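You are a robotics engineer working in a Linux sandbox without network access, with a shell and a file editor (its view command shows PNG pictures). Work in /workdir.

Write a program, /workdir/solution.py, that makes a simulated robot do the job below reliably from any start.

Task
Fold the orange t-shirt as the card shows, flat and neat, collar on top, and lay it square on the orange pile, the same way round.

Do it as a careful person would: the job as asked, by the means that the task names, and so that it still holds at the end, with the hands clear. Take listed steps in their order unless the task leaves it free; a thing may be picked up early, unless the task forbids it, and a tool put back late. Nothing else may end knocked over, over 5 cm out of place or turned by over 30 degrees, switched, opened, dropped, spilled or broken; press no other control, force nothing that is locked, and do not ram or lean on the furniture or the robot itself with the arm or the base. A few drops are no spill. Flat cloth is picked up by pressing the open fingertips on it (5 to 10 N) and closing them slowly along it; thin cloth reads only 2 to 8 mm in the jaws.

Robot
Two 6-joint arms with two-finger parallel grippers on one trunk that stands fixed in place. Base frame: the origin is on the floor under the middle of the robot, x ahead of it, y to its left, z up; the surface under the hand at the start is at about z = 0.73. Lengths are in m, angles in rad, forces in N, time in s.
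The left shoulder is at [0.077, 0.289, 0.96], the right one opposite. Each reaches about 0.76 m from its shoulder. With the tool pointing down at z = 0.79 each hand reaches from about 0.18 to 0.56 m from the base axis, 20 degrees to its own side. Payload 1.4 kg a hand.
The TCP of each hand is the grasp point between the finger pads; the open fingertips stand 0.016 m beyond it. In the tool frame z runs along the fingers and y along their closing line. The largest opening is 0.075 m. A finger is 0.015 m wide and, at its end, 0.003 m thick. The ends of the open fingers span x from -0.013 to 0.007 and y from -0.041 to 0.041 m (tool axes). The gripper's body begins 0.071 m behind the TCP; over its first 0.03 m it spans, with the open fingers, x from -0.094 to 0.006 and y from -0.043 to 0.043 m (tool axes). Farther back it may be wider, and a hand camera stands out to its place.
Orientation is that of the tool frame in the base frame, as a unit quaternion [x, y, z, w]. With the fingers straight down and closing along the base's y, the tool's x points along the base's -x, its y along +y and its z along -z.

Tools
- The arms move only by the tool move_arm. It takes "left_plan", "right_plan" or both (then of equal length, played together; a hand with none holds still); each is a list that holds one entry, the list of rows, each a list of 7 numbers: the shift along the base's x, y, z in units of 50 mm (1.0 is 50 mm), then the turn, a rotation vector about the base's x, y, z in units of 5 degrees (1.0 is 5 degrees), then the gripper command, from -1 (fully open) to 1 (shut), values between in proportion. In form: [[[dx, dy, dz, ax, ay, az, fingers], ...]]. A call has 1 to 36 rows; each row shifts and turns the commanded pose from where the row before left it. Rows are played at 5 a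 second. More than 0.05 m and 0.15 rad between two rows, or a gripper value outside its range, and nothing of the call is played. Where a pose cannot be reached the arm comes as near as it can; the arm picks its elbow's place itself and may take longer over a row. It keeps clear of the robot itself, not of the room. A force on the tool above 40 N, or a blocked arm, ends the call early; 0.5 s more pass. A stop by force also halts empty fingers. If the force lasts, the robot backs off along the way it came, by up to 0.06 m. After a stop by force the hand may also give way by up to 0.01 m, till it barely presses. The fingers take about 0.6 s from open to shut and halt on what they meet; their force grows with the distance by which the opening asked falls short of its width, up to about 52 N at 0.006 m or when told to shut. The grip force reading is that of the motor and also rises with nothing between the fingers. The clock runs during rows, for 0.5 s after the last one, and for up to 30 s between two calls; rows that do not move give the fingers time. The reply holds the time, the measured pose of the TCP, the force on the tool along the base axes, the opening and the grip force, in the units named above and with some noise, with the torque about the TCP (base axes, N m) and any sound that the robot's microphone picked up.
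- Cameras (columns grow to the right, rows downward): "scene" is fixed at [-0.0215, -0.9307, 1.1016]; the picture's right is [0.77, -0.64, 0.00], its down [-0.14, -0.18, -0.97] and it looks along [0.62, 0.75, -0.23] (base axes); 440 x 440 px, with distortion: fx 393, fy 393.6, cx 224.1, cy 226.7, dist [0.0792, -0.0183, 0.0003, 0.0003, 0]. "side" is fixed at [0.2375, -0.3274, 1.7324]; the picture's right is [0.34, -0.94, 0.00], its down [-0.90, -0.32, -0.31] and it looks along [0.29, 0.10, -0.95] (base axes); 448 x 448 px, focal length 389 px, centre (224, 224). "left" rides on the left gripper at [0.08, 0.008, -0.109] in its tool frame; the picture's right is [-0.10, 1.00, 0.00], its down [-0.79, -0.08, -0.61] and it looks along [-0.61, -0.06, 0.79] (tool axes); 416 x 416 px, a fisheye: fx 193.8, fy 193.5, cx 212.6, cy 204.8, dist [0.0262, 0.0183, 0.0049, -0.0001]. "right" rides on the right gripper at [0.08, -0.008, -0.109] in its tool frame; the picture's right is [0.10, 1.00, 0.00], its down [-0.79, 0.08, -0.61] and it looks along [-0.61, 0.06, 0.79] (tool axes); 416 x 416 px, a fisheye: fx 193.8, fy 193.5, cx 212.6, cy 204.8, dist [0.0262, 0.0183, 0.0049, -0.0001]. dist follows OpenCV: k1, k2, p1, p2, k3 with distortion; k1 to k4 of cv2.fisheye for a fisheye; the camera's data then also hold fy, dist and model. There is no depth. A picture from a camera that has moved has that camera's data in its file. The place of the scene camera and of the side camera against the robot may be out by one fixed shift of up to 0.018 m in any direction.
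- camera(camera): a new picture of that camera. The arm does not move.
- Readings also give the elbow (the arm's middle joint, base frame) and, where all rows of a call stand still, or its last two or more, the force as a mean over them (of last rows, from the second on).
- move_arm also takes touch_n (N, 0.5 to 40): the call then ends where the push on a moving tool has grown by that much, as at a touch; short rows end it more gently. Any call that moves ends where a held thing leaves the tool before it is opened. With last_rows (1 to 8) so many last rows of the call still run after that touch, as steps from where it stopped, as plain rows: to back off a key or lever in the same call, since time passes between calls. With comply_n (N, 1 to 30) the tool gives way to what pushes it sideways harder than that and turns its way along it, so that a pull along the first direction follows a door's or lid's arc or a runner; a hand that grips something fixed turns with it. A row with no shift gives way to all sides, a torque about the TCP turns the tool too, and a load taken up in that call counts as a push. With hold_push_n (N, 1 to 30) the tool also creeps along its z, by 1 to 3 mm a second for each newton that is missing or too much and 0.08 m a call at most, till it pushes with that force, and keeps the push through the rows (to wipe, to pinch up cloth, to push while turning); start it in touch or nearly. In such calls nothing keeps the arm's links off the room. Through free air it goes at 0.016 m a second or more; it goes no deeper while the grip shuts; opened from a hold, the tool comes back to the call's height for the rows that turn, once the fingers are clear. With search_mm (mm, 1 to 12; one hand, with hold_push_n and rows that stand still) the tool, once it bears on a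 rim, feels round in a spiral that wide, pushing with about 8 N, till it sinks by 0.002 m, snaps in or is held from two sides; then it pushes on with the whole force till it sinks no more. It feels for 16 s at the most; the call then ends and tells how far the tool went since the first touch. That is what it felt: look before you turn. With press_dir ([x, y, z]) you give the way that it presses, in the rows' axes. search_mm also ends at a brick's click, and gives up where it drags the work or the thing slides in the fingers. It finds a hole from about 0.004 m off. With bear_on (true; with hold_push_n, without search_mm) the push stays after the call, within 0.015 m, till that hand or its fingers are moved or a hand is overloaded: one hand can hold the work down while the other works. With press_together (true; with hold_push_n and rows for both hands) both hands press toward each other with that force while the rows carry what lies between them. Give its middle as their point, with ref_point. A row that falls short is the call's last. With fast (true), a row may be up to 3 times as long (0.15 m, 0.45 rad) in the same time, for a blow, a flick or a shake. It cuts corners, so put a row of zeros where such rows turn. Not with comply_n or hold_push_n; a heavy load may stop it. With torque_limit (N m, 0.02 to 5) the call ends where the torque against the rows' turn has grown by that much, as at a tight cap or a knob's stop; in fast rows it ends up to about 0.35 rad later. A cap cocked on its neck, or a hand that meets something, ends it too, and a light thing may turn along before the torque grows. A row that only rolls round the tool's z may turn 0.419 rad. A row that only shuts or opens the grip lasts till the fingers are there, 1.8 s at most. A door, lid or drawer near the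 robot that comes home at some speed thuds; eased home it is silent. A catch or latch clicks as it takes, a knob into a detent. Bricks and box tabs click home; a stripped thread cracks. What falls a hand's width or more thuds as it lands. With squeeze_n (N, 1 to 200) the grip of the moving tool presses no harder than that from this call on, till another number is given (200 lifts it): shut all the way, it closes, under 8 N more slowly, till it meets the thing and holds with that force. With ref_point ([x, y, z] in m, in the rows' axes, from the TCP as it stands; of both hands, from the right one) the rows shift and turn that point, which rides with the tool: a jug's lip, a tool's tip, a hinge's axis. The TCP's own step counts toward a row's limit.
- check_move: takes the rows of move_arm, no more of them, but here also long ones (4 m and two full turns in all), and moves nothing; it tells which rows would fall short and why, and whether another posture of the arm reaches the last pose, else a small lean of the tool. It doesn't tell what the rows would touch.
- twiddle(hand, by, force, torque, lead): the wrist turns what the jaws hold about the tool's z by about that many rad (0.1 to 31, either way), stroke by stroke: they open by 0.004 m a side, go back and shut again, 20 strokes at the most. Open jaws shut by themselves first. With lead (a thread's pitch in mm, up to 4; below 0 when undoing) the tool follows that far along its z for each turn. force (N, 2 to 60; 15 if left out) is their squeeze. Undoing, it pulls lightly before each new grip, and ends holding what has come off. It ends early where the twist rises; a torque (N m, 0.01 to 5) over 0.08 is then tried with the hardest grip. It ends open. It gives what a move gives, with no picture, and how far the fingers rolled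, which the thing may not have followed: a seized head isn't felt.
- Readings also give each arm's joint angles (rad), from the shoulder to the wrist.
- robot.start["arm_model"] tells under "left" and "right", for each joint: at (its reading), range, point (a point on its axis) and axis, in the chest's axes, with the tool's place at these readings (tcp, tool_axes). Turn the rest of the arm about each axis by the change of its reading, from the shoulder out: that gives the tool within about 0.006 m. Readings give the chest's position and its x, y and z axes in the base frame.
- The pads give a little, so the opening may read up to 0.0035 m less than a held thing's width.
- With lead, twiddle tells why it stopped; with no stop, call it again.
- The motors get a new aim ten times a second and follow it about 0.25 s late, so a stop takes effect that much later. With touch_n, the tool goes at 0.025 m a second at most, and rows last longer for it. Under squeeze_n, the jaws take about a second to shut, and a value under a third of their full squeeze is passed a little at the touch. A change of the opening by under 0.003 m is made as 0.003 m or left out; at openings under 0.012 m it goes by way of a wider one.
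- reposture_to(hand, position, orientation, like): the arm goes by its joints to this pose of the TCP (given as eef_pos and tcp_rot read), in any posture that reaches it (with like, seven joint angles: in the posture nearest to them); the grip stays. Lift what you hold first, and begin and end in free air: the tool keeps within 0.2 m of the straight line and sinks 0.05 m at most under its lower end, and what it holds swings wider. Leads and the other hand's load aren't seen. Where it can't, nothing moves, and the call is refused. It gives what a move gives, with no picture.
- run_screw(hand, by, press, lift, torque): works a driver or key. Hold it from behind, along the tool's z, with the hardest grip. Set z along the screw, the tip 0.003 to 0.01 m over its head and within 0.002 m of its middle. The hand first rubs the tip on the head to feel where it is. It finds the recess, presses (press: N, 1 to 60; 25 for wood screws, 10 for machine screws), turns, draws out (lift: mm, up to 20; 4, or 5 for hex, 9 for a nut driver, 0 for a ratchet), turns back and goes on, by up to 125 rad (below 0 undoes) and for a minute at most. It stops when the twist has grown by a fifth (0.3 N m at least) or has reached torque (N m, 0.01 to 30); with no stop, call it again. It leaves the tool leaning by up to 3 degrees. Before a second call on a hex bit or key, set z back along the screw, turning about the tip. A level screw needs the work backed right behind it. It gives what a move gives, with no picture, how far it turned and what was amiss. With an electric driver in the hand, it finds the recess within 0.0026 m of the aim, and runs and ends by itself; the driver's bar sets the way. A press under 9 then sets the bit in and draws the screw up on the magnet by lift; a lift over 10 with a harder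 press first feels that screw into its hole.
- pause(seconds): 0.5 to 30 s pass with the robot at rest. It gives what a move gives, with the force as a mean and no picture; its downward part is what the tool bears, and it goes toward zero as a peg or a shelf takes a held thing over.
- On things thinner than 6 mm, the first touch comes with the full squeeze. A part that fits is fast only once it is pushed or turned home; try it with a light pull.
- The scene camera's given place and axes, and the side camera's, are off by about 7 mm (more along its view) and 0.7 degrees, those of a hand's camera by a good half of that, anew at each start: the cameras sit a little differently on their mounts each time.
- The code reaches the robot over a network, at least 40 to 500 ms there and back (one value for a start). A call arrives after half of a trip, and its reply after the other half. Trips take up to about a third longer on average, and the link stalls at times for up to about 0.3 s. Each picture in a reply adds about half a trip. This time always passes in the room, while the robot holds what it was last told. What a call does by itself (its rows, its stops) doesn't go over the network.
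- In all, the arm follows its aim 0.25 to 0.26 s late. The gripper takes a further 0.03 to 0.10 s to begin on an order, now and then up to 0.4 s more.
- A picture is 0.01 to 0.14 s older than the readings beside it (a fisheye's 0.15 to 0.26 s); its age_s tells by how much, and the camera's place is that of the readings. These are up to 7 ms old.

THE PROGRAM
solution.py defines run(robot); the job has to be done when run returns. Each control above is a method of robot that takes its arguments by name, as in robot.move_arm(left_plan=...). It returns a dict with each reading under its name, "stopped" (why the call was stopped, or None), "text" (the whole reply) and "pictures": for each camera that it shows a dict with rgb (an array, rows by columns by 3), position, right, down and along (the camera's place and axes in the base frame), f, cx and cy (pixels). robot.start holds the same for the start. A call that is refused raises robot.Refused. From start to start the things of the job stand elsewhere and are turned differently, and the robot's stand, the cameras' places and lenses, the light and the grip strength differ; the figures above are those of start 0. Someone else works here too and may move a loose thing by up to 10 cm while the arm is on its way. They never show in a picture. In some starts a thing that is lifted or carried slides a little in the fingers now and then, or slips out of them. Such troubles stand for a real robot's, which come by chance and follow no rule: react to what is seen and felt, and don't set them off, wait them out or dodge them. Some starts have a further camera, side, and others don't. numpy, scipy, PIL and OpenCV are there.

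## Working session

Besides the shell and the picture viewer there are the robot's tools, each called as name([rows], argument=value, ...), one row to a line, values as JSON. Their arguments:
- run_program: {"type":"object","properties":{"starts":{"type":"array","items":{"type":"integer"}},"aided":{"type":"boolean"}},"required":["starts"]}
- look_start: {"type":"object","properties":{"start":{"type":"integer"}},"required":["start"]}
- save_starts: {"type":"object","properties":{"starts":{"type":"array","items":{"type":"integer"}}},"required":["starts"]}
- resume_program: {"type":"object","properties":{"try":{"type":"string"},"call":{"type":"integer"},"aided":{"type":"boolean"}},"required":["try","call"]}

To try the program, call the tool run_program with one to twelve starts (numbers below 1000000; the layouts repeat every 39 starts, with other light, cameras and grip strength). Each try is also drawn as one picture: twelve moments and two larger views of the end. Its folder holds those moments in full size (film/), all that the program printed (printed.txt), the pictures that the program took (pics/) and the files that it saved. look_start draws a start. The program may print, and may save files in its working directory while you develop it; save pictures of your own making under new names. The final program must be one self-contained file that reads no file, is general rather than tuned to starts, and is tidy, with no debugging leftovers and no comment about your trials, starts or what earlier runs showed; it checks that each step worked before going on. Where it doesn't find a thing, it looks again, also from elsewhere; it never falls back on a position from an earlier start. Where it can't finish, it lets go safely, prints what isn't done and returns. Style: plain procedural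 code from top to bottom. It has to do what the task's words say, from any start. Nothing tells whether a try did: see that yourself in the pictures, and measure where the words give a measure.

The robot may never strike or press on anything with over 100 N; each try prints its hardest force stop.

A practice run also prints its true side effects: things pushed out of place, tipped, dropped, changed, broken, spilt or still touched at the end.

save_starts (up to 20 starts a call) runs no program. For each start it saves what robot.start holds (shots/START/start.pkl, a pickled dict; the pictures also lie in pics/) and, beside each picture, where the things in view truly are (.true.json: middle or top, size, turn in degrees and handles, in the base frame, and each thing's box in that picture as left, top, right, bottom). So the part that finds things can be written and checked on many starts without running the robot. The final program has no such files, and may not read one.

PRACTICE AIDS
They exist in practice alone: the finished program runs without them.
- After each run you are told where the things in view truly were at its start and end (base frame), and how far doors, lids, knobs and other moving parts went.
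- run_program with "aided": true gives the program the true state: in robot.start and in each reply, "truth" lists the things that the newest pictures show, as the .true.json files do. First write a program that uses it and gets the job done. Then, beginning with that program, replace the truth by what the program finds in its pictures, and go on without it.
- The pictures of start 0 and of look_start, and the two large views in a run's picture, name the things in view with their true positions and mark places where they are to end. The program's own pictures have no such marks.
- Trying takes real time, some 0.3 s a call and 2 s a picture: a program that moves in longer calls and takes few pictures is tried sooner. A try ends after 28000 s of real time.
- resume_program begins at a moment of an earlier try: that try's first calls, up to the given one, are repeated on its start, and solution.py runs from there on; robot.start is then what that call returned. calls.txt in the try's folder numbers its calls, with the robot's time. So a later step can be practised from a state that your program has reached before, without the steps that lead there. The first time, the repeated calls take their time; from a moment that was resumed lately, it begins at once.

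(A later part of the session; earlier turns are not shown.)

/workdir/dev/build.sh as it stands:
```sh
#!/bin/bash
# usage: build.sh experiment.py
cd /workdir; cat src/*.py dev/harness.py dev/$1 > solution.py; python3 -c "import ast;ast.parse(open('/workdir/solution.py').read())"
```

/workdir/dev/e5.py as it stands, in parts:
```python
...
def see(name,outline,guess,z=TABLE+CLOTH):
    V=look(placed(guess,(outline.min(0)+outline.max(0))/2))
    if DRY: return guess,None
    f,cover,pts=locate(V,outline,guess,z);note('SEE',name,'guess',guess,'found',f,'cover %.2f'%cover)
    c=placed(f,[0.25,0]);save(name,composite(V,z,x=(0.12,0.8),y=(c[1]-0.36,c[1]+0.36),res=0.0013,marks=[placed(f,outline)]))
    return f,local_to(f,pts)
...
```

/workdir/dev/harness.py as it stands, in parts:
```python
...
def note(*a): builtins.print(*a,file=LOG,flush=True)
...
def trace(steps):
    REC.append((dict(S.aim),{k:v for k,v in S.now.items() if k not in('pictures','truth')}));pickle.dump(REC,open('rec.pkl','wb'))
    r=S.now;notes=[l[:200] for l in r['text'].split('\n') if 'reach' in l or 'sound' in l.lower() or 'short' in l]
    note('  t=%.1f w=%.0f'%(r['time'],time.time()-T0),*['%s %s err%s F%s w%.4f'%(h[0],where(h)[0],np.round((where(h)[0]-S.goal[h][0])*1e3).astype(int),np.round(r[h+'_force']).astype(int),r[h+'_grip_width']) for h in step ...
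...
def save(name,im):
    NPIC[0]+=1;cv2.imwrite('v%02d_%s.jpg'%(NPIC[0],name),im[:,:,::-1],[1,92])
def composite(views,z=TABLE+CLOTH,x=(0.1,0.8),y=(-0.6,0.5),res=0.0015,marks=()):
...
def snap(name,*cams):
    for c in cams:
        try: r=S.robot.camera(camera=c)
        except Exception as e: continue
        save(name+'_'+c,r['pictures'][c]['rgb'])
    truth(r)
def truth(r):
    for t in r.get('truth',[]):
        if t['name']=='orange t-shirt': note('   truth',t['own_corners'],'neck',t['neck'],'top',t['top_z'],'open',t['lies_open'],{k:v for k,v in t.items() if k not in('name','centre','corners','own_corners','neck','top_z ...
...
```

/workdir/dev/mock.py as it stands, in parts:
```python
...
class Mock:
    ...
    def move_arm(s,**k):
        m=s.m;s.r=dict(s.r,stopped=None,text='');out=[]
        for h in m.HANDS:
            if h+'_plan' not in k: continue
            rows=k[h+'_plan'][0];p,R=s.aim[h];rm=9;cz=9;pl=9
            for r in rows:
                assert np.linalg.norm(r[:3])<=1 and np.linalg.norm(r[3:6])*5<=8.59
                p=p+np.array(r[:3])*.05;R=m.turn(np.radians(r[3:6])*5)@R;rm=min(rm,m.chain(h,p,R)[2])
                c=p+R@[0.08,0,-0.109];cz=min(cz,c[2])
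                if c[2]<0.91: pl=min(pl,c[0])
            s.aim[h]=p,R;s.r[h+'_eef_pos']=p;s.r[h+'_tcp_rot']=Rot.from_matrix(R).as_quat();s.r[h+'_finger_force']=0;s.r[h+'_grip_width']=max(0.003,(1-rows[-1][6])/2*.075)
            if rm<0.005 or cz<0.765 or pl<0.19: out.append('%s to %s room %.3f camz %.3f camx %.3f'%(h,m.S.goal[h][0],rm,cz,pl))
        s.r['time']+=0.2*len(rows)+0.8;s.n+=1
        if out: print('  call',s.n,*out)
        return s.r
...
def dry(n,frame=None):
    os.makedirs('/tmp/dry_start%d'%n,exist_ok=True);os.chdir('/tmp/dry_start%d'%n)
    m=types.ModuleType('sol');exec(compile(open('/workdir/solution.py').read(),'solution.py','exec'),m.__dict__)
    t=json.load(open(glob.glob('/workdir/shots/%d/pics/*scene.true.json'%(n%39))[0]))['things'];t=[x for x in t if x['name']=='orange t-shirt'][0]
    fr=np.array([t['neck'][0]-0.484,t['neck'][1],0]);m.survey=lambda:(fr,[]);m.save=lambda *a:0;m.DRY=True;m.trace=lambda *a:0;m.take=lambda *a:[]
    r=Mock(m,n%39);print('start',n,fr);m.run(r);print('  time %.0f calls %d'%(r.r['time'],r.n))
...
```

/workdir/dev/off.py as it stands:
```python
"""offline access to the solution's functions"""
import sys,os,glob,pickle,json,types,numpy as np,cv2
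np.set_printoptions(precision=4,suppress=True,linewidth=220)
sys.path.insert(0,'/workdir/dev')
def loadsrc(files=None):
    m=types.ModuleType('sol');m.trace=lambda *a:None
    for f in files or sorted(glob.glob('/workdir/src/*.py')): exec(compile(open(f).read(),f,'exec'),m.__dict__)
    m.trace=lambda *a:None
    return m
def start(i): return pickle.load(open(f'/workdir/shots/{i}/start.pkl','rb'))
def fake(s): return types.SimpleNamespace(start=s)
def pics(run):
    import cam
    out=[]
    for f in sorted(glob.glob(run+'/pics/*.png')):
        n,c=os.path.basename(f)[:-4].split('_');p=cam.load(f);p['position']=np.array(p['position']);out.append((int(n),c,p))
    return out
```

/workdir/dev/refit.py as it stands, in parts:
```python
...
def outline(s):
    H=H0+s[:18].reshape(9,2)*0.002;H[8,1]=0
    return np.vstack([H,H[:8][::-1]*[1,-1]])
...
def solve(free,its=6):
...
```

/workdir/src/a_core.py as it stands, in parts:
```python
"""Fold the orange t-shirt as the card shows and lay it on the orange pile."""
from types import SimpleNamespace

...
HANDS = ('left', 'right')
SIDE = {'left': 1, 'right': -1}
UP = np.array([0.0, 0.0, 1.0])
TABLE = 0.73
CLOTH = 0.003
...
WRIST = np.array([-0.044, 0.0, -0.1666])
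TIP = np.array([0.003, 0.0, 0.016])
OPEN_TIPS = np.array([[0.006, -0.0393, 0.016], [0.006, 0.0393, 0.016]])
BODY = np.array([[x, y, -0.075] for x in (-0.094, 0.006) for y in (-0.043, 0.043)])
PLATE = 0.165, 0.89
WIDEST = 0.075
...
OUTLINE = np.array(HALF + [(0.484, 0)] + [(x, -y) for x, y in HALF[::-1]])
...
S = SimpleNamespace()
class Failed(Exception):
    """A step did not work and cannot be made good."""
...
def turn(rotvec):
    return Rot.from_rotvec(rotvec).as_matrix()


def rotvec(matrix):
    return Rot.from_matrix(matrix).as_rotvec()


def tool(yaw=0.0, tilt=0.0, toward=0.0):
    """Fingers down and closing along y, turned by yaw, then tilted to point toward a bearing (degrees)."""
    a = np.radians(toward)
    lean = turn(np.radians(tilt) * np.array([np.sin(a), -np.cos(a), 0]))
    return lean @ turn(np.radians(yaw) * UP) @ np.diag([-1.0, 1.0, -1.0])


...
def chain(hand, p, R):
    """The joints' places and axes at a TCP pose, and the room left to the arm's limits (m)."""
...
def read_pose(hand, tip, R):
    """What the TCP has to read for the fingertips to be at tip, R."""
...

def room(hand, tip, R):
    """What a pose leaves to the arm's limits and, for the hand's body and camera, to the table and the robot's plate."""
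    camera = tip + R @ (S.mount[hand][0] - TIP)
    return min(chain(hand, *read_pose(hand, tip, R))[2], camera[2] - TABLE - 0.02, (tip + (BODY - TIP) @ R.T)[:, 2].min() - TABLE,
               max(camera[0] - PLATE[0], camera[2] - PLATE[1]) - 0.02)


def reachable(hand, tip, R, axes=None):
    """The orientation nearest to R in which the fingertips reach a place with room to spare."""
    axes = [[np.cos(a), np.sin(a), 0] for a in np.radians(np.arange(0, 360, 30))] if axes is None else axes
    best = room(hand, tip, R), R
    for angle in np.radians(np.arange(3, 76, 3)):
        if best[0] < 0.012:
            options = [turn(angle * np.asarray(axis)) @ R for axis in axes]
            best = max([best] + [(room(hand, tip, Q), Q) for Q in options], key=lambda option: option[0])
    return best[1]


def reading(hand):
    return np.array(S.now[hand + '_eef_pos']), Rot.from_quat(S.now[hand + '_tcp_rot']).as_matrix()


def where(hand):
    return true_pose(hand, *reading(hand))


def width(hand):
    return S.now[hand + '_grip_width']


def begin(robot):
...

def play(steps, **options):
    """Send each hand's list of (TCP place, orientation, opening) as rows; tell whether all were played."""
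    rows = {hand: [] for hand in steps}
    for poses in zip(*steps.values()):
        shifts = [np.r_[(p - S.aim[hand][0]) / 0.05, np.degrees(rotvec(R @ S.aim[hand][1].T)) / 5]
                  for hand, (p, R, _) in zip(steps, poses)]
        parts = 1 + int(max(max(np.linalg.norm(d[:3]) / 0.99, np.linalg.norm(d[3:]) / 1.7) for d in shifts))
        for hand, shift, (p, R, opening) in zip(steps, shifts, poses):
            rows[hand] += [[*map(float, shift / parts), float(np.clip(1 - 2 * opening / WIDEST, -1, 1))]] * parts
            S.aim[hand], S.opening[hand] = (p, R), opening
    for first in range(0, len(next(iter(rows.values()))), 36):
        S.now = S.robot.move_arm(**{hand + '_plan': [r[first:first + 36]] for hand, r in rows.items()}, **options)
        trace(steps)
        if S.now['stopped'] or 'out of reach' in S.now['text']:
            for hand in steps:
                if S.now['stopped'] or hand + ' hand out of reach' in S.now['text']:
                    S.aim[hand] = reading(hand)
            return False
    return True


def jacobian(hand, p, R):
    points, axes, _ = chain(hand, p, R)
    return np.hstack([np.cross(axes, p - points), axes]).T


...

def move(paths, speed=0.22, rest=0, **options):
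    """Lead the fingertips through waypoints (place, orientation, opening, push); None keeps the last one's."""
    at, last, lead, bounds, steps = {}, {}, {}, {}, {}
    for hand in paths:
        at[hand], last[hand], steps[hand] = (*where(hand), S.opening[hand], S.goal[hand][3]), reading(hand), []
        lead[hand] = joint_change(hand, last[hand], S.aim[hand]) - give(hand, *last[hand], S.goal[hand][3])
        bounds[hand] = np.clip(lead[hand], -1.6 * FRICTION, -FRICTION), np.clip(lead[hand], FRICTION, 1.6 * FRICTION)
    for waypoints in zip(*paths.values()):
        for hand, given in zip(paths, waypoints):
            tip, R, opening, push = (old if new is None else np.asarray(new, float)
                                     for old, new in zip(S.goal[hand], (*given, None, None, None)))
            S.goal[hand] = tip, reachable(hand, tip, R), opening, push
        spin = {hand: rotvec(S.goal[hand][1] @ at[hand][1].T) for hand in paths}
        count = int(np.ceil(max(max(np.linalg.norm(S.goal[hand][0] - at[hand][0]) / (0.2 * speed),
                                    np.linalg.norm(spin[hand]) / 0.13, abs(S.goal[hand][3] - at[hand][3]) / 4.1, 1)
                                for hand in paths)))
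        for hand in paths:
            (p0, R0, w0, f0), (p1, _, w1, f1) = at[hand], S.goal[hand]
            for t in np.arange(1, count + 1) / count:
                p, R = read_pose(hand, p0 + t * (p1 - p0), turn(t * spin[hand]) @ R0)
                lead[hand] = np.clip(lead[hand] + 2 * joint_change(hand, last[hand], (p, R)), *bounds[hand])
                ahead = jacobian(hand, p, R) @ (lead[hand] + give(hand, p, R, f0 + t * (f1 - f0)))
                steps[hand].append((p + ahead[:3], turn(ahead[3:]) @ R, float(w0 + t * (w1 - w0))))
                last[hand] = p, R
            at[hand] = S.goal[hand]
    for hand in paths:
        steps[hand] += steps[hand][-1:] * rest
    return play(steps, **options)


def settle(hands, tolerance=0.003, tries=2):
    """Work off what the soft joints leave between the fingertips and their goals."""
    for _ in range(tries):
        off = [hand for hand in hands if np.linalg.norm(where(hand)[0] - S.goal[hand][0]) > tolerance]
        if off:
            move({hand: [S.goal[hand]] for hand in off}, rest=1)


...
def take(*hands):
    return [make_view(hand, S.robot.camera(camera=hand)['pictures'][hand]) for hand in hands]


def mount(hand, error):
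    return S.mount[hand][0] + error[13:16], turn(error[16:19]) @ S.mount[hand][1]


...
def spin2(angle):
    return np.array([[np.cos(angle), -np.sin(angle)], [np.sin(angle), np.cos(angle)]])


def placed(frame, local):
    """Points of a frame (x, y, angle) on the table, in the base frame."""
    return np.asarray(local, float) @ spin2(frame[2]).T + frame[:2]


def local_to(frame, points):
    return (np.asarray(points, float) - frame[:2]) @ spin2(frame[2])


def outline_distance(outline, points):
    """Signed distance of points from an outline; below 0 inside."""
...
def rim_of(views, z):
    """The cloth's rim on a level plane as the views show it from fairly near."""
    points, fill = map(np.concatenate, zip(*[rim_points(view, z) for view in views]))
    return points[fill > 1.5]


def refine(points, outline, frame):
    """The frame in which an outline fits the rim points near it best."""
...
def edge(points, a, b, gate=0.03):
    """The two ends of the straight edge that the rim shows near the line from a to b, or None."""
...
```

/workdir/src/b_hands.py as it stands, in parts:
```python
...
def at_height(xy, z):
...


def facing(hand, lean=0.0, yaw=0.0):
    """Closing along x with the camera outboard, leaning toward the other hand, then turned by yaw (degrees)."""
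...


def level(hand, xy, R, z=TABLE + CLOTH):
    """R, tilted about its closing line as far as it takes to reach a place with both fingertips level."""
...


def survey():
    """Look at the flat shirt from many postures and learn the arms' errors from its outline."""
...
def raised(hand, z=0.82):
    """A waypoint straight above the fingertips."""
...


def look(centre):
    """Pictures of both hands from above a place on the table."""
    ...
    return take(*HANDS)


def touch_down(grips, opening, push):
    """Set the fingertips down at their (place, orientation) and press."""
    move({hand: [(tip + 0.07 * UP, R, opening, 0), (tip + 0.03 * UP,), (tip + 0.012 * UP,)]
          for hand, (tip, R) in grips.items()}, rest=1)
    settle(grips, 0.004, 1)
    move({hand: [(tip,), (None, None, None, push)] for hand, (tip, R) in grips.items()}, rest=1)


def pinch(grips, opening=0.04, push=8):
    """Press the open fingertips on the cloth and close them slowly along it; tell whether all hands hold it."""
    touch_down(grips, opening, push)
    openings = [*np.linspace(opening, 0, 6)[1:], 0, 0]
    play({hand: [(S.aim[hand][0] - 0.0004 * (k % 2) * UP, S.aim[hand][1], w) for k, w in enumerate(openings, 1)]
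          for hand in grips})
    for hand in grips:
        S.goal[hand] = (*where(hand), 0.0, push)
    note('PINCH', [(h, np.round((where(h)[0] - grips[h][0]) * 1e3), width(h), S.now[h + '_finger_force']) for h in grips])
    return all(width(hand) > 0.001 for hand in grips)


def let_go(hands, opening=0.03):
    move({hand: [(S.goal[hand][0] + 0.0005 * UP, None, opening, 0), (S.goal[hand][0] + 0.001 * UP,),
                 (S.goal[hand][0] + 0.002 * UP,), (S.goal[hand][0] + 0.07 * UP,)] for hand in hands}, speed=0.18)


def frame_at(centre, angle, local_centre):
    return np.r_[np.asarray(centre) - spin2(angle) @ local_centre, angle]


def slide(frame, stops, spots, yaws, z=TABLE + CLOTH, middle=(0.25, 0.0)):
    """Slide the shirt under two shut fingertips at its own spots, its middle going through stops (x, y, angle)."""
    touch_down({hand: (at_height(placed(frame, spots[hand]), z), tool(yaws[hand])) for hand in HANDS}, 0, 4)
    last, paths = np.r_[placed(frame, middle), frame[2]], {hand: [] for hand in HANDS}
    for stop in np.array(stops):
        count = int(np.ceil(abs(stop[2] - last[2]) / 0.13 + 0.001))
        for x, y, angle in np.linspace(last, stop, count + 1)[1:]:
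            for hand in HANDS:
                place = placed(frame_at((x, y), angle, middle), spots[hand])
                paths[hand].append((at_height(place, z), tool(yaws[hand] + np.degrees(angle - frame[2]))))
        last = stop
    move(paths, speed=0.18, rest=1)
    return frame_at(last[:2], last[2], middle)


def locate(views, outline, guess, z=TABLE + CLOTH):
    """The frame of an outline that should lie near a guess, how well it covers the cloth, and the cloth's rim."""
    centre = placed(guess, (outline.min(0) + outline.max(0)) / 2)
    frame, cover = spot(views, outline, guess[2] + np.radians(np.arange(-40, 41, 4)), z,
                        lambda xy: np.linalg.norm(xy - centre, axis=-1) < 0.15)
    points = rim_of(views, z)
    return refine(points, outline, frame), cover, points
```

```bash
cd /workdir && python3 - <<'E'
s=open('src/a_core.py').read()
a=s.index("BODY = np.array");b=s.index("PLATE =")
s=s[:a]+"BODY = np.array([[x, y, -0.075] for x in (-0.094, 0.006) for y in (-0.043, 0.043)])\n"+s[b:]
a=s.index("def room(");b=s.index("def reachable(")
s=s[:a]+'''def room(hand, tip, R):
    """What a pose leaves to the arm's limits and, for the hand's body, wrist and camera, to the table and the robot."""
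    parts = tip + (np.vstack([BODY, WRIST, S.mount[hand][0]]) - TIP) @ R.T
    clear = np.minimum(parts[:, 2] - TABLE, np.maximum(parts[:, 0] - PLATE[0], parts[:, 2] - PLATE[1]))
    return min(chain(hand, *read_pose(hand, tip, R))[2], (clear - [0, 0, 0, 0, 0.04, 0.02]).min())


'''+s[b:]
a=s.index("def play(");b=s.index("def jacobian(")
s=s[:a]+'''def play(steps):
    """Send each hand's list of (TCP place, orientation, opening) as rows. One stop is passed over, a second is not."""
    todo, stops = list(zip(*steps.values())), 0
    while todo:
        rows, owners = {hand: [] for hand in steps}, []
        for index, poses in enumerate(todo):
            shifts = [np.r_[(p - S.aim[hand][0]) / 0.05, np.degrees(rotvec(R @ S.aim[hand][1].T)) / 5]
                      for hand, (p, R, _) in zip(steps, poses)]
            parts = 1 + int(max(max(np.linalg.norm(d[:3]) / 0.99, np.linalg.norm(d[3:]) / 1.7) for d in shifts))
            if len(owners) + parts > 36:
                break
            owners += [index] * parts
            for hand, shift, (p, R, opening) in zip(steps, shifts, poses):
                rows[hand] += [[*map(float, shift / parts), float(np.clip(1 - 2 * opening / WIDEST, -1, 1))]] * parts
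                S.aim[hand], S.opening[hand] = (p, R), opening
        S.now = S.robot.move_arm(**{hand + '_plan': [rows[hand]] for hand in steps})
        trace(steps)
        for hand in steps:
            if S.now['stopped'] or hand + ' hand out of reach' in S.now['text']:
                S.aim[hand] = reading(hand)
        stopped = re.search(r'stopped in row (\\d+)', S.now['text'])
        if stopped and 'left the tool' not in S.now['text']:
            stops += 1
        if stops > 1:
            raise Failed('an arm was stopped: ' + S.now['stopped'])
        todo = todo[owners[min(int(stopped.group(1)), len(owners)) - 1] + 1 if stopped else owners[-1] + 1:]


'''+s[b:]
s=s.replace("def move(paths, speed=0.22, rest=0, **options):","def move(paths, speed=0.22, rest=0):").replace("    return play(steps, **options)","    play(steps)")
s=s.replace("from types import SimpleNamespace","import re\nfrom types import SimpleNamespace")
open('src/a_core.py','w').write(s)

s=open('src/b_hands.py').read()
a=s.index("def touch_down(");b=s.index("def frame_at(")
s=s[:a]+'''def touch_down(grips, opening, push):
    """Set the fingertips down at their (place, orientation) and press."""
    move({hand: [(tip + 0.08 * UP, R, opening, 0), (tip + 0.035 * UP,), (tip + 0.018 * UP,), (tip + 0.013 * UP,)]
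          for hand, (tip, R) in grips.items()}, rest=1)
    settle(grips, 0.004, 1)
    move({hand: [(tip + 0.006 * UP,), (tip,), (None, None, None, push)] for hand, (tip, R) in grips.items()}, rest=1)


def holding(hands):
    return all(width(hand) > 0.0012 for hand in hands)


def pinch(grips, opening, push=7):
    """Press the open fingertips on the cloth, close them slowly along it and lift; tell whether all hands hold it."""
    touch_down(grips, opening, push)
    note('DOWN', [(h, np.round((where(h)[0] - grips[h][0]) * 1e3).tolist()) for h in grips])
    for openings in ([*np.linspace(opening, 0, 6)[1:], 0, 0], [0, 0], [0, 0]):
        play({hand: [(S.aim[hand][0] - 0.0004 * (k % 2) * UP, S.aim[hand][1], w) for k, w in enumerate(openings, 1)]
              for hand in grips})
        if all(S.now[hand + '_finger_force'] > 25 for hand in grips):
            break
    note('PINCH', [(h, np.round((where(h)[0] - grips[h][0]) * 1e3).tolist(), width(h), S.now[h + '_finger_force']) for h in grips])
    move({hand: [(where(hand)[0] + 0.004 * UP, None, 0, 0), (where(hand)[0] + 0.018 * UP,)] for hand in grips}, rest=1)
    return holding(grips)


def let_go(hands, opening=0.04, drift=(0, 0, 0)):
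    """Open the fingers where they stand, drifting a little, and lift them clear."""
    move({hand: [(S.goal[hand][0] + t * np.array(drift) + z * UP, None, opening, 0)
                 for t, z in ((0.1, 0.0005), (0.4, 0.001), (0.7, 0.0015), (1, 0.002), (1, 0.07))] for hand in hands}, speed=0.18)


'''+s[b:]
a=s.index("def slide(");b=s.index("def locate(")
s=s[:a]+'''def slide(frame, middle, stops, spots, z):
    """Slide the cloth under shut fingertips at its spots (place, orientation), its middle going through stops."""
    touch_down({hand: (at_height(placed(frame, spot), z), R) for hand, (spot, R) in spots.items()}, 0, 4)
    last, paths = np.r_[placed(frame, middle), frame[2]], {hand: [] for hand in spots}
    for stop in np.array(stops):
        count = int(np.ceil(abs(stop[2] - last[2]) / 0.125 + 0.001))
        for x, y, angle in np.linspace(last, stop, count + 1)[1:]:
            for hand, (spot, R) in spots.items():
                place = placed(frame_at((x, y), angle, middle), spot)
                paths[hand].append((at_height(place, z), turn((angle - frame[2]) * UP) @ R))
        last = stop
    move(paths, speed=0.18, rest=1)
    move({hand: [(at_height(where(hand)[0], z + 0.005), None, None, 0), (at_height(where(hand)[0], z + 0.05),)]
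          for hand in spots})
    return frame_at(last[:2], last[2], middle)


'''+s[b:]
s+='''

def crossing(one, other):
    """Where two lines, each given by two points, cross."""
    return one[0] + np.linalg.solve(np.array([one[1] - one[0], other[0] - other[1]]).T, other[0] - one[0])[0] * (one[1] - one[0])
'''
open('src/b_hands.py','w').write(s)
E
cat > dev/e6.py <<'E'
DRY=False
def seq(*W): return {h:[w[h] for w in W] for h in W[0]}
HALF_WIDTH=0.103
def cut(outline,lo,hi):
    return np.c_[outline[:,0],np.clip(outline[:,1],lo,hi)]
def folded(lo,hi):
    pts=[(0,min(hi,0.182))]+[p for p in OUTLINE if lo<p[1]<hi and p[0]>0.01]+[(0,max(lo,-0.182))]
    if hi<0.18: pts.insert(1,(0.474,hi))
    if lo>-0.18: pts.insert(-1,(0.474,lo))
    return np.array(pts)
def rect(u0,u1,w): return np.array([(u0,w),(u1,w),(u1,-w),(u0,-w)])
PILE=rect(-0.1145,0.1145,0.102)
def line(pts,a,b,gate=0.03):
    e=None if DRY else edge(pts,a,b,gate)
    if e is None and not DRY: note('NOEDGE',a,b)
    return np.array([a,b],float) if e is None else e
def see(name,outline,guess,z=TABLE+CLOTH):
    mid=(outline.min(0)+outline.max(0))/2
    V=look(placed(guess,mid))
    if DRY: return guess,None
    f,cover,pts=locate(V,outline,guess,z);note('SEE',name,'guess',guess,'found',f,'cover %.2f'%cover)
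    c=placed(f,mid);r=0.33 if len(outline)>4 else 0.2
    save(name,composite(V,z,x=(c[0]-r,c[0]+r),y=(c[1]-r,c[1]+r),res=r/250,marks=[placed(f,outline)]));snap(name,'scene')
    pts=local_to(f,pts);return f,pts[np.abs(outline_distance(outline,pts))<0.06]
def pile_views(pile):
    V=[]
    for d,yaw in(((0.06,0),0),((0.0,-0.06),-90)):
        p=at_height(pile[:2]+d,0.985)
        move({'right':[raised('right',0.9),(p,tool(yaw,0),WIDEST)]},rest=3);V+=take('right')
    return V
def run(robot):
    begin(robot)
    K={9:(.03,.004,0),12:(.04,.004,0),14:(.04,-.012,0),8:(.05,-.015,0),15:(.05,.004,0),19:(.03,.004,1),
       0:(.04,.004,1),10:(.04,-.012,1),3:(.05,-.015,1),11:(.035,-.003,1),1:(.035,-.003,0),16:(.04,.004,0)}[START]
    wH=0.035 if START in(9,14,15,0,3,1) else 0.045
    frame,views=survey();c0=frame[1];h0=frame[0]
    if DRY: pile=DRYPILE
    else:
        pile,cover=spot(views,PILE,np.radians(np.arange(-44,45,4)),0.76,lambda xy:outline_distance(OUTLINE,local_to(frame,xy.reshape(-1,2))).reshape(xy.shape[:2])>0.08);note('pile0',pile,cover)
    q=-np.pi/2;yc=c0+0.095
    g=slide(frame,(0.25,0),[(0.47,c0+0.085,q*0.3),(0.475,c0+0.09,q*0.7),(0.475,yc,q-0.07)],{'left':((0.11,0.14),tool(0)),'right':((0.39,-0.15),tool(90))},0.733)
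    f,pts=see('turned',OUTLINE,g)
    vA=-0.112
    uh=crossing(line(pts,(0,-0.16),(0,0.0),0.02),np.array([(0,vA),(1,vA)]))[0];us=crossing(line(pts,(0.486,-0.078),(0.451,-0.169),0.02),np.array([(0,vA),(1,vA)]))[0]
    note('ends',uh,us)
    if not pinch({h:(at_height(placed(f,[u,vA]),0.733),facing(h)) for h,u in(('left',uh+0.012),('right',us-0.014))},0.04): note('MISSED A')
    yy=np.linalg.norm((where('left')[0]-where('right')[0])[:2])/2+0.003;xp=placed(f,[0.25,vA])[0]
    def wp(x,z,tilt,*r): return {h:((x,yc+0.013+s*yy,z),tool(-s*90,tilt),*r) for h,s in SIDE.items()}
    move(seq(wp(xp,0.79,0,0,0),wp(xp+0.02,0.95,10),wp(0.33,1.09,28),wp(0.29,1.14,33),wp(0.27,1.15,35),wp(0.262,1.15,35)),speed=0.18,rest=10);snap('hang','scene')
    move(seq(wp(0.27,1.125,32),wp(0.34,1.075,25),wp(0.50,0.93,15),wp(0.62,0.81,27),wp(0.66,0.757,33),wp(0.665,0.75,34)),speed=0.2)
    let_go(HANDS,0.03)
    f,pts=see('flipped',folded(-1,0.105),frame_at((0.68-0.105,yc),q,(0.25,0)))
    A=line(pts,(0.04,0.105),(0.42,0.105));B=line(pts,(0.02,-0.182),(0.26,-0.182),0.04);Hm=line(pts,(0,-0.16),(0,0.08))
    if DRY: tip=np.array([0.383,-0.285])
    else:
        near=pts[np.linalg.norm(pts-[0.37,-0.27],axis=1)<0.07];sc=near@[0.236,-0.972];tip=near[sc>sc.max()-0.003].mean(0)
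    corner=crossing(B,Hm);note('foldA',A.ravel(),'sideB',B.ravel(),'hem',Hm.ravel(),'tip',tip)
    wB=0.03
    P={'left':corner+[0.013,0.004+wB/2],'right':tip+[-0.005,0.013+wB/2]}
    Lb={h:crossing(A,np.array([(P[h][0],0),(P[h][0],1)]))[1]-2*HALF_WIDTH for h in HANDS}
    full={'left':abs(P['left'][1]),'right':max(abs(P['right'][1]),0.252)}
    G={h:(at_height(placed(f,P[h]),0.733),facing(h,0,np.degrees(f[2]-q))) for h in HANDS}
    if not pinch(G,wB): note('MISSED B')
    def pt(h,t,z):
        r=full[h]+Lb[h];end=np.array([P[h][0] if h=='left' else 0.372,Lb[h]+r-wB/2-0.016])
        return at_height(placed(f,P[h]+t*(end-P[h])),0.733+z[0]+z[1]*r)
    move({h:[(pt(h,0.08,(0.015,0.2)),None,0,0),(pt(h,0.3,(0.005,0.65)),),(pt(h,0.55,(0.005,0.75)),),(pt(h,0.8,(0.015,0.5)),),(pt(h,1,(0.026,0)),turn(np.radians(20)*np.array([0,1,0]))@G[h][1])] for h in HANDS},speed=0.15,rest=1)
    let_go(HANDS,0.04,(0.008,0,0));O=folded(-HALF_WIDTH,HALF_WIDTH)
    f,pts=see('sides',O,f,0.737)
    note('edges',line(pts,(0.04,0.103),(0.44,0.103)).ravel(),line(pts,(0.04,-0.103),(0.44,-0.103)).ravel())
    cF=np.clip(c0-0.01,-0.04,0.06)
    g=slide(f,(0.25,0),[(0.49,(yc+cF)/2+0.01,q/2),(0.48,cF,0.05)],{'left':((0.06,0.065),tool(-90)),'right':((0.42,-0.065),tool(0))},0.737)
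    f,pts=see('strip',O,g,0.737)
    El,Er,Hm,Nk=line(pts,(0.02,0.103),(0.44,0.103)),line(pts,(0.02,-0.103),(0.44,-0.103)),line(pts,(0,-0.08),(0,0.08)),line(pts,(0.485,-0.03),(0.485,0.03),0.02)
    note('strip',El.ravel(),Er.ravel(),Hm.ravel(),Nk.ravel())
    yaw=np.degrees(f[2]);C={'left':crossing(El,Hm),'right':crossing(Er,Hm)};neck=Nk[:,0].mean()
    if not pinch({h:(at_height(placed(f,C[h]+[wH/2,-s*0.016]),0.736),facing(h,33,yaw)) for h,s in SIDE.items()},wH,6): note('MISSED H')
    half=np.linalg.norm((where('left')[0]-where('right')[0])[:2])/2+0.002;v0=(C['left'][1]+C['right'][1])/2;v1=(El[1,1]+Er[1,1])/2
    end=neck-wH/2-0.016
    def wp(t,z,tilt,*r): return {h:(at_height(placed(f,[0.02+t*(end-0.02),v0+t*(v1-v0)+s*half]),z),turn(np.radians(-tilt)*np.array([0,1,0]))@facing(h,33,yaw),*r) for h,s in SIDE.items()}
    move(seq(wp(0.06,0.78,0,0,0),wp(0.3,0.87,0),wp(0.57,0.905,5),wp(0.84,0.85,30),wp(1,0.778,45)),speed=0.17,rest=1)
    let_go(HANDS,0.04,(0.006,0,0))
    O=rect(0,0.238,0.105)
    def packet(name,g):
        f,pts=see(name,O,g,0.741)
        E=[line(pts,O[i]*.85+O[(i+1)%4]*.15,O[i]*.15+O[(i+1)%4]*.85) for i in range(4)];note(name,np.round(E,3).tolist());return f,E
    f,E=packet('packet',np.r_[placed(f,[neck-0.238,v1]),f[2]])
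    yP=max(pile[1]+0.30,-0.06);mid=(0.119,0);a0=f[2];c=placed(f,mid)
    def spots(f,first):
        out={}
        for h,s in SIDE.items():
            d=spin2(np.radians(first))@[0,s*0.092];out[h]=(local_to(f,placed(f,mid)+d),facing(h,25,first-15))
        return out
    f=slide(f,mid,[(0.44,(c[1]+yP)/2,a0-0.15),(0.385,yP,a0-np.radians(82))],spots(f,42),0.74)
    f=slide(f,mid,[(0.365,yP,np.radians(-164))],spots(f,42),0.74)
    f,E=packet('round',f)
    w,inset,rel=K;al=np.degrees(f[2])%360-180
    C={'left':crossing(E[2],E[3]),'right':crossing(E[0],E[3])}
    length=E[1][:,0].mean()-E[3][:,0].mean()
    move({'left':[((0.36,0.25,0.95),facing('left',25,al))]})
    V=pile_views(pile)
    if not DRY:
        pile=refine(rim_of(V,0.76),PILE,pile);note('PILE',pile,np.degrees(pile[2])-90)
        save('pile',composite(V,0.76,x=(pile[0]-.2,pile[0]+.2),y=(pile[1]-.2,pile[1]+.2),res=0.0008,marks=[placed(pile,PILE)]))
    def hold(h,a,l=40): return facing('left',l,a) if h=='left' else tool(a-90,8,a+90)
    move({'right':[(at_height(placed(f,C['right']),0.93),hold('right',al))]})
    if not pinch({h:(at_height(placed(f,C[h]+[inset+w/2,s*(0.016 if h=='left' else 0.022)]),0.738),hold(h,al)) for h,s in SIDE.items()},w,8): note('MISSED F')
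    half=np.linalg.norm((where('left')[0]-where('right')[0])[:2])/2+0.002
    F=np.r_[(where('left')[0]+where('right')[0])[:2]/2,np.radians(al)]
    off=local_to(f,F[:2])[1]-(C['left'][1]+C['right'][1])/2
    def wp(fr,u,z,l=40,v=0): return {h:(at_height(placed(fr,[u,v+s*half]),z),hold(h,np.degrees(fr[2]),l),0,0) for h,s in SIDE.items()}
    free=length-inset-w;ue=0.119-free+0.003;zt=0.775+free+0.016;us=0.125
    T=pile.copy()
    while room('left',wp(T,us-0.005,zt,60,-off)['left'][0],reachable('left',*wp(T,us-0.005,zt,60,-off)['left'][:2]))<0.01: T[1]+=0.005
    note('SHIFT',T[1]-pile[1],'free',free,'half',half,'off',off)
    M=(F+np.r_[placed(T,[us,0]),T[2]])/2
    move(seq(wp(F,-0.01,0.80),wp(F,-0.04,0.90),wp(F,-0.06,0.99,45),wp(F,-0.06,zt+0.04,50)),speed=0.15,rest=2);snap('lifted','scene')
    move(seq(wp(M,-0.01,zt+0.04,55),wp(T,us-0.01,zt+0.035,60,-off+0.03),wp(T,us-0.005,zt+0.03,60,-off+0.008),wp(T,us-0.005,zt+0.028,60,-off)),speed=0.13,rest=6);snap('carry','scene')
    settle(HANDS,0.004,1)
    def lay(t,k,l): return wp(T,us-0.005+t*(ue-us+0.005),0.798+k*(zt-0.798),l,-off)
    move(seq(lay(0.02,1,60),lay(0.27,0.84,60),lay(0.62,0.52,55),lay(0.88,0.2,50),lay(1,0,45)),speed=0.13,rest=1);snap('laid','scene')
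    let_go(HANDS,0.06,at_height(spin2(T[2])@[-0.015*rel,0],0))
    move({'left':[(where('left')[0]+[0.05,0.1,0.06],facing('left',45)),((0.36,0.2,0.97),facing('left',25))]})
    def end(name):
        V=pile_views(pile)
        if not DRY: save(name,composite(V,0.778,x=(pile[0]-.2,pile[0]+.2),y=(pile[1]-.2,pile[1]+.2),res=0.0008,marks=[placed(pile,PILE)]));snap(name,'scene')
    end('end')
    R=level('right',pile[:2],tool(-30),0.779)
    touch_down({'right':(at_height(pile[:2],0.779),R)},WIDEST,4)
    move({'right':[(at_height(pile[:2]+[0,-0.02],0.779),turn(0.1*UP)@R)]},speed=0.05,rest=1)
    end('shifted')
E
cat >> dev/harness.py <<'E'
E
python3 - <<'E'
s=open('/workdir/dev/mock.py').read()
s=s.replace("m.DRY=True;","m.DRY=True;import truths;tp=truths.pile(n)[0];m.DRYPILE=np.r_[tp['centre'][:2],np.radians(tp['yaw']+90)];")
s=s.replace("s.r[h+'_finger_force']=0","s.r[h+'_finger_force']=50")
s=s.replace("s.r['time']+=0.2*len(rows)+0.8;s.n+=1","s.r['time']+=0.2*len(rows)+0.8;s.n+=1;assert len(rows)<=36")
open('/workdir/dev/mock.py','w').write(s)
E
dev/build.sh e6.py && python3 dev/mock.py 9 12 14 8 15 19 0 10 3 11 1 16; grep -h SHIFT /tmp/dry_start*/log.txt
```

```text
start 9 [0.174 0.    0.   ]
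  call 40 right to [ 0.6574 -0.0726  0.74  ] room 0.026 camz 0.763 camx 0.659
  call 55 left to [0.4366 0.0531 0.738 ] room 0.182 camz 0.758 camx 0.370
  call 56 left to [0.4366 0.0531 0.738 ] room 0.186 camz 0.758 camx 0.370
  call 57 left to [0.4056 0.0714 0.7155] room 0.197 camz 0.764 camx 0.364
  time 191 calls 71
start 12 [0.174 0.    0.   ]
  call 40 right to [ 0.6574 -0.0726  0.74  ] room 0.026 camz 0.763 camx 0.659
  call 55 left to [0.4318 0.0517 0.738 ] room 0.186 camz 0.759 camx 0.366
  call 56 left to [0.4318 0.0517 0.738 ] room 0.190 camz 0.758 camx 0.366
  call 57 left to [0.4009 0.0703 0.7159] room 0.200 camz 0.764 camx 0.360
  time 191 calls 71
start 14 [0.174 0.    0.   ]
  call 40 right to [ 0.6574 -0.0726  0.74  ] room 0.026 camz 0.763 camx 0.659
  call 55 left to [0.4472 0.0561 0.738 ] room 0.173 camz 0.757 camx 0.381
  call 56 left to [0.4472 0.0561 0.738 ] room 0.177 camz 0.757 camx 0.381
  call 57 left to [0.416  0.074  0.7146] room 0.189 camz 0.763 camx 0.375
  time 191 calls 71
start 8 [0.224 0.05  0.   ]
  call 40 right to [ 0.6574 -0.0226  0.74  ] room 0.024 camz 0.758 camx 0.656
  call 41 right to [ 0.3259 -0.1175  0.74  ] room 0.017 camz 0.762 camx 0.219
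  call 55 left to [0.4452 0.0686 0.738 ] room 0.179 camz 0.758 camx 0.379
  call 56 left to [0.4452 0.0686 0.738 ] room 0.183 camz 0.758 camx 0.379
  call 57 left to [0.4142 0.0857 0.7158] room 0.192 camz 0.761 camx 0.373
  time 191 calls 71
start 15 [0.174 0.    0.   ]
  call 40 right to [ 0.6574 -0.0726  0.74  ] room 0.026 camz 0.763 camx 0.659
  call 55 left to [0.427  0.0504 0.738 ] room 0.190 camz 0.759 camx 0.361
  call 56 left to [0.427  0.0504 0.738 ] room 0.194 camz 0.759 camx 0.361
  call 57 left to [0.3963 0.0691 0.7163] room 0.201 camz 0.765 camx 0.355
  time 190 calls 71
start 19 [0.174 0.    0.   ]
  call 40 right to [ 0.6574 -0.0726  0.74  ] room 0.026 camz 0.763 camx 0.659
  call 55 left to [0.4366 0.0531 0.738 ] room 0.182 camz 0.758 camx 0.370
  call 56 left to [0.4366 0.0531 0.738 ] room 0.186 camz 0.758 camx 0.370
  call 57 left to [0.4056 0.0714 0.7155] room 0.198 camz 0.761 camx 0.364
  time 192 calls 71
start 0 [ 0.224 -0.05   0.   ]
  call 55 left to [0.4318 0.0517 0.738 ] room 0.186 camz 0.759 camx 0.366
  call 56 left to [0.4318 0.0517 0.738 ] room 0.190 camz 0.758 camx 0.366
  call 57 left to [0.4009 0.0703 0.7159] room 0.200 camz 0.764 camx 0.360
  time 191 calls 71
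start 10 [ 0.224 -0.1    0.   ]
  call 55 left to [0.4472 0.0561 0.738 ] room 0.174 camz 0.757 camx 0.381
  call 56 left to [0.4472 0.0561 0.738 ] room 0.177 camz 0.757 camx 0.381
  call 57 left to [0.416  0.074  0.7146] room 0.189 camz 0.763 camx 0.375
  time 194 calls 71
start 3 [0.224 0.1   0.   ]
  call 12 left to [0.262  0.4364 1.15  ] room -0.001 camz 0.896 camx 0.365
  call 13 left to [0.665  0.4364 0.75  ] room -0.006 camz 0.848 camx 0.582
  call 40 right to [ 0.6574 -0.0026  0.74  ] room 0.017 camz 0.758 camx 0.656
  call 41 right to [ 0.3259 -0.0275  0.74  ] room 0.018 camz 0.761 camx 0.219
  call 46 right to [ 0.3024 -0.0244  0.74  ] room 0.082 camz 0.803 camx 0.189
  call 55 left to [0.4452 0.1586 0.738 ] room 0.160 camz 0.762 camx 0.380
  call 56 left to [0.4452 0.1586 0.738 ] room 0.160 camz 0.762 camx 0.380
  time 195 calls 71
start 11 [0.224 0.1   0.   ]
  call 12 left to [0.262  0.4364 1.15  ] room -0.001 camz 0.896 camx 0.365
  call 13 left to [0.665  0.4364 0.75  ] room -0.006 camz 0.848 camx 0.582
  call 40 right to [ 0.6574 -0.0026  0.74  ] room 0.017 camz 0.758 camx 0.656
  call 41 right to [ 0.3259 -0.0885  0.74  ] room 0.021 camz 0.761 camx 0.219
  call 55 left to [0.4409 0.0964 0.738 ] room 0.187 camz 0.760 camx 0.375
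  call 56 left to [0.4409 0.0964 0.738 ] room 0.187 camz 0.760 camx 0.375
  call 57 left to [0.4102 0.1116 0.7184] room 0.182 camz 0.763 camx 0.369
  time 194 calls 71
start 1 [ 0.174 -0.05   0.   ]
  call 55 left to [0.4409 0.0544 0.738 ] room 0.179 camz 0.758 camx 0.375
  call 56 left to [0.4409 0.0544 0.738 ] room 0.182 camz 0.758 camx 0.375
  call 57 left to [0.4098 0.0725 0.7151] room 0.194 camz 0.764 camx 0.368
  call 62 left to [ 0.2301 -0.3735  0.868 ] room 0.015 camz 0.822 camx 0.189
  time 192 calls 71
start 16 [ 0.224 -0.05   0.   ]
  call 55 left to [0.4318 0.0517 0.738 ] room 0.186 camz 0.759 camx 0.366
  call 56 left to [0.4318 0.0517 0.738 ] room 0.190 camz 0.758 camx 0.366
  call 57 left to [0.4009 0.0703 0.7159] room 0.199 camz 0.761 camx 0.359
  time 192 calls 71
SHIFT 0.0 free 0.19399999999999998 half 0.1062112287199266 off -0.012739593836786836
SHIFT 0.0 free 0.206 half 0.1059978368537358 off -0.012501401260224419
SHIFT 0.0 free 0.21 half 0.10585617988802384 off -0.012352301611485407
SHIFT 0.0 free 0.206 half 0.10560077439815048 off -0.009865497613418227
SHIFT 0.0 free 0.19399999999999998 half 0.10621185531041288 off -0.012747392092603105
SHIFT 0.0 free 0.21 half 0.10585360706802208 off -0.012347308564809582
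SHIFT 0.0 free 0.184 half 0.10632342744515162 off -0.012847672117981856
SHIFT 0.0 free 0.19399999999999998 half 0.10616584923531709 off -0.012688565250644783
SHIFT 0.0 free 0.204 half 0.10605403470639681 off -0.012564105623963543
SHIFT 0.0 free 0.203 half 0.10470200718197413 off -0.006042641744082788
SHIFT 0.0 free 0.203 half 0.10576366247578399 off -0.011585199868604464
SHIFT 0.0 free 0.204 half 0.10610126982849037 off -0.012615514337651311
```

```bash
cd /workdir && sed -i 's/yc=c0+0.095/yc=min(c0+0.095,0.18)/' dev/e6.py && dev/build.sh e6.py
```

```text
(no output)
```

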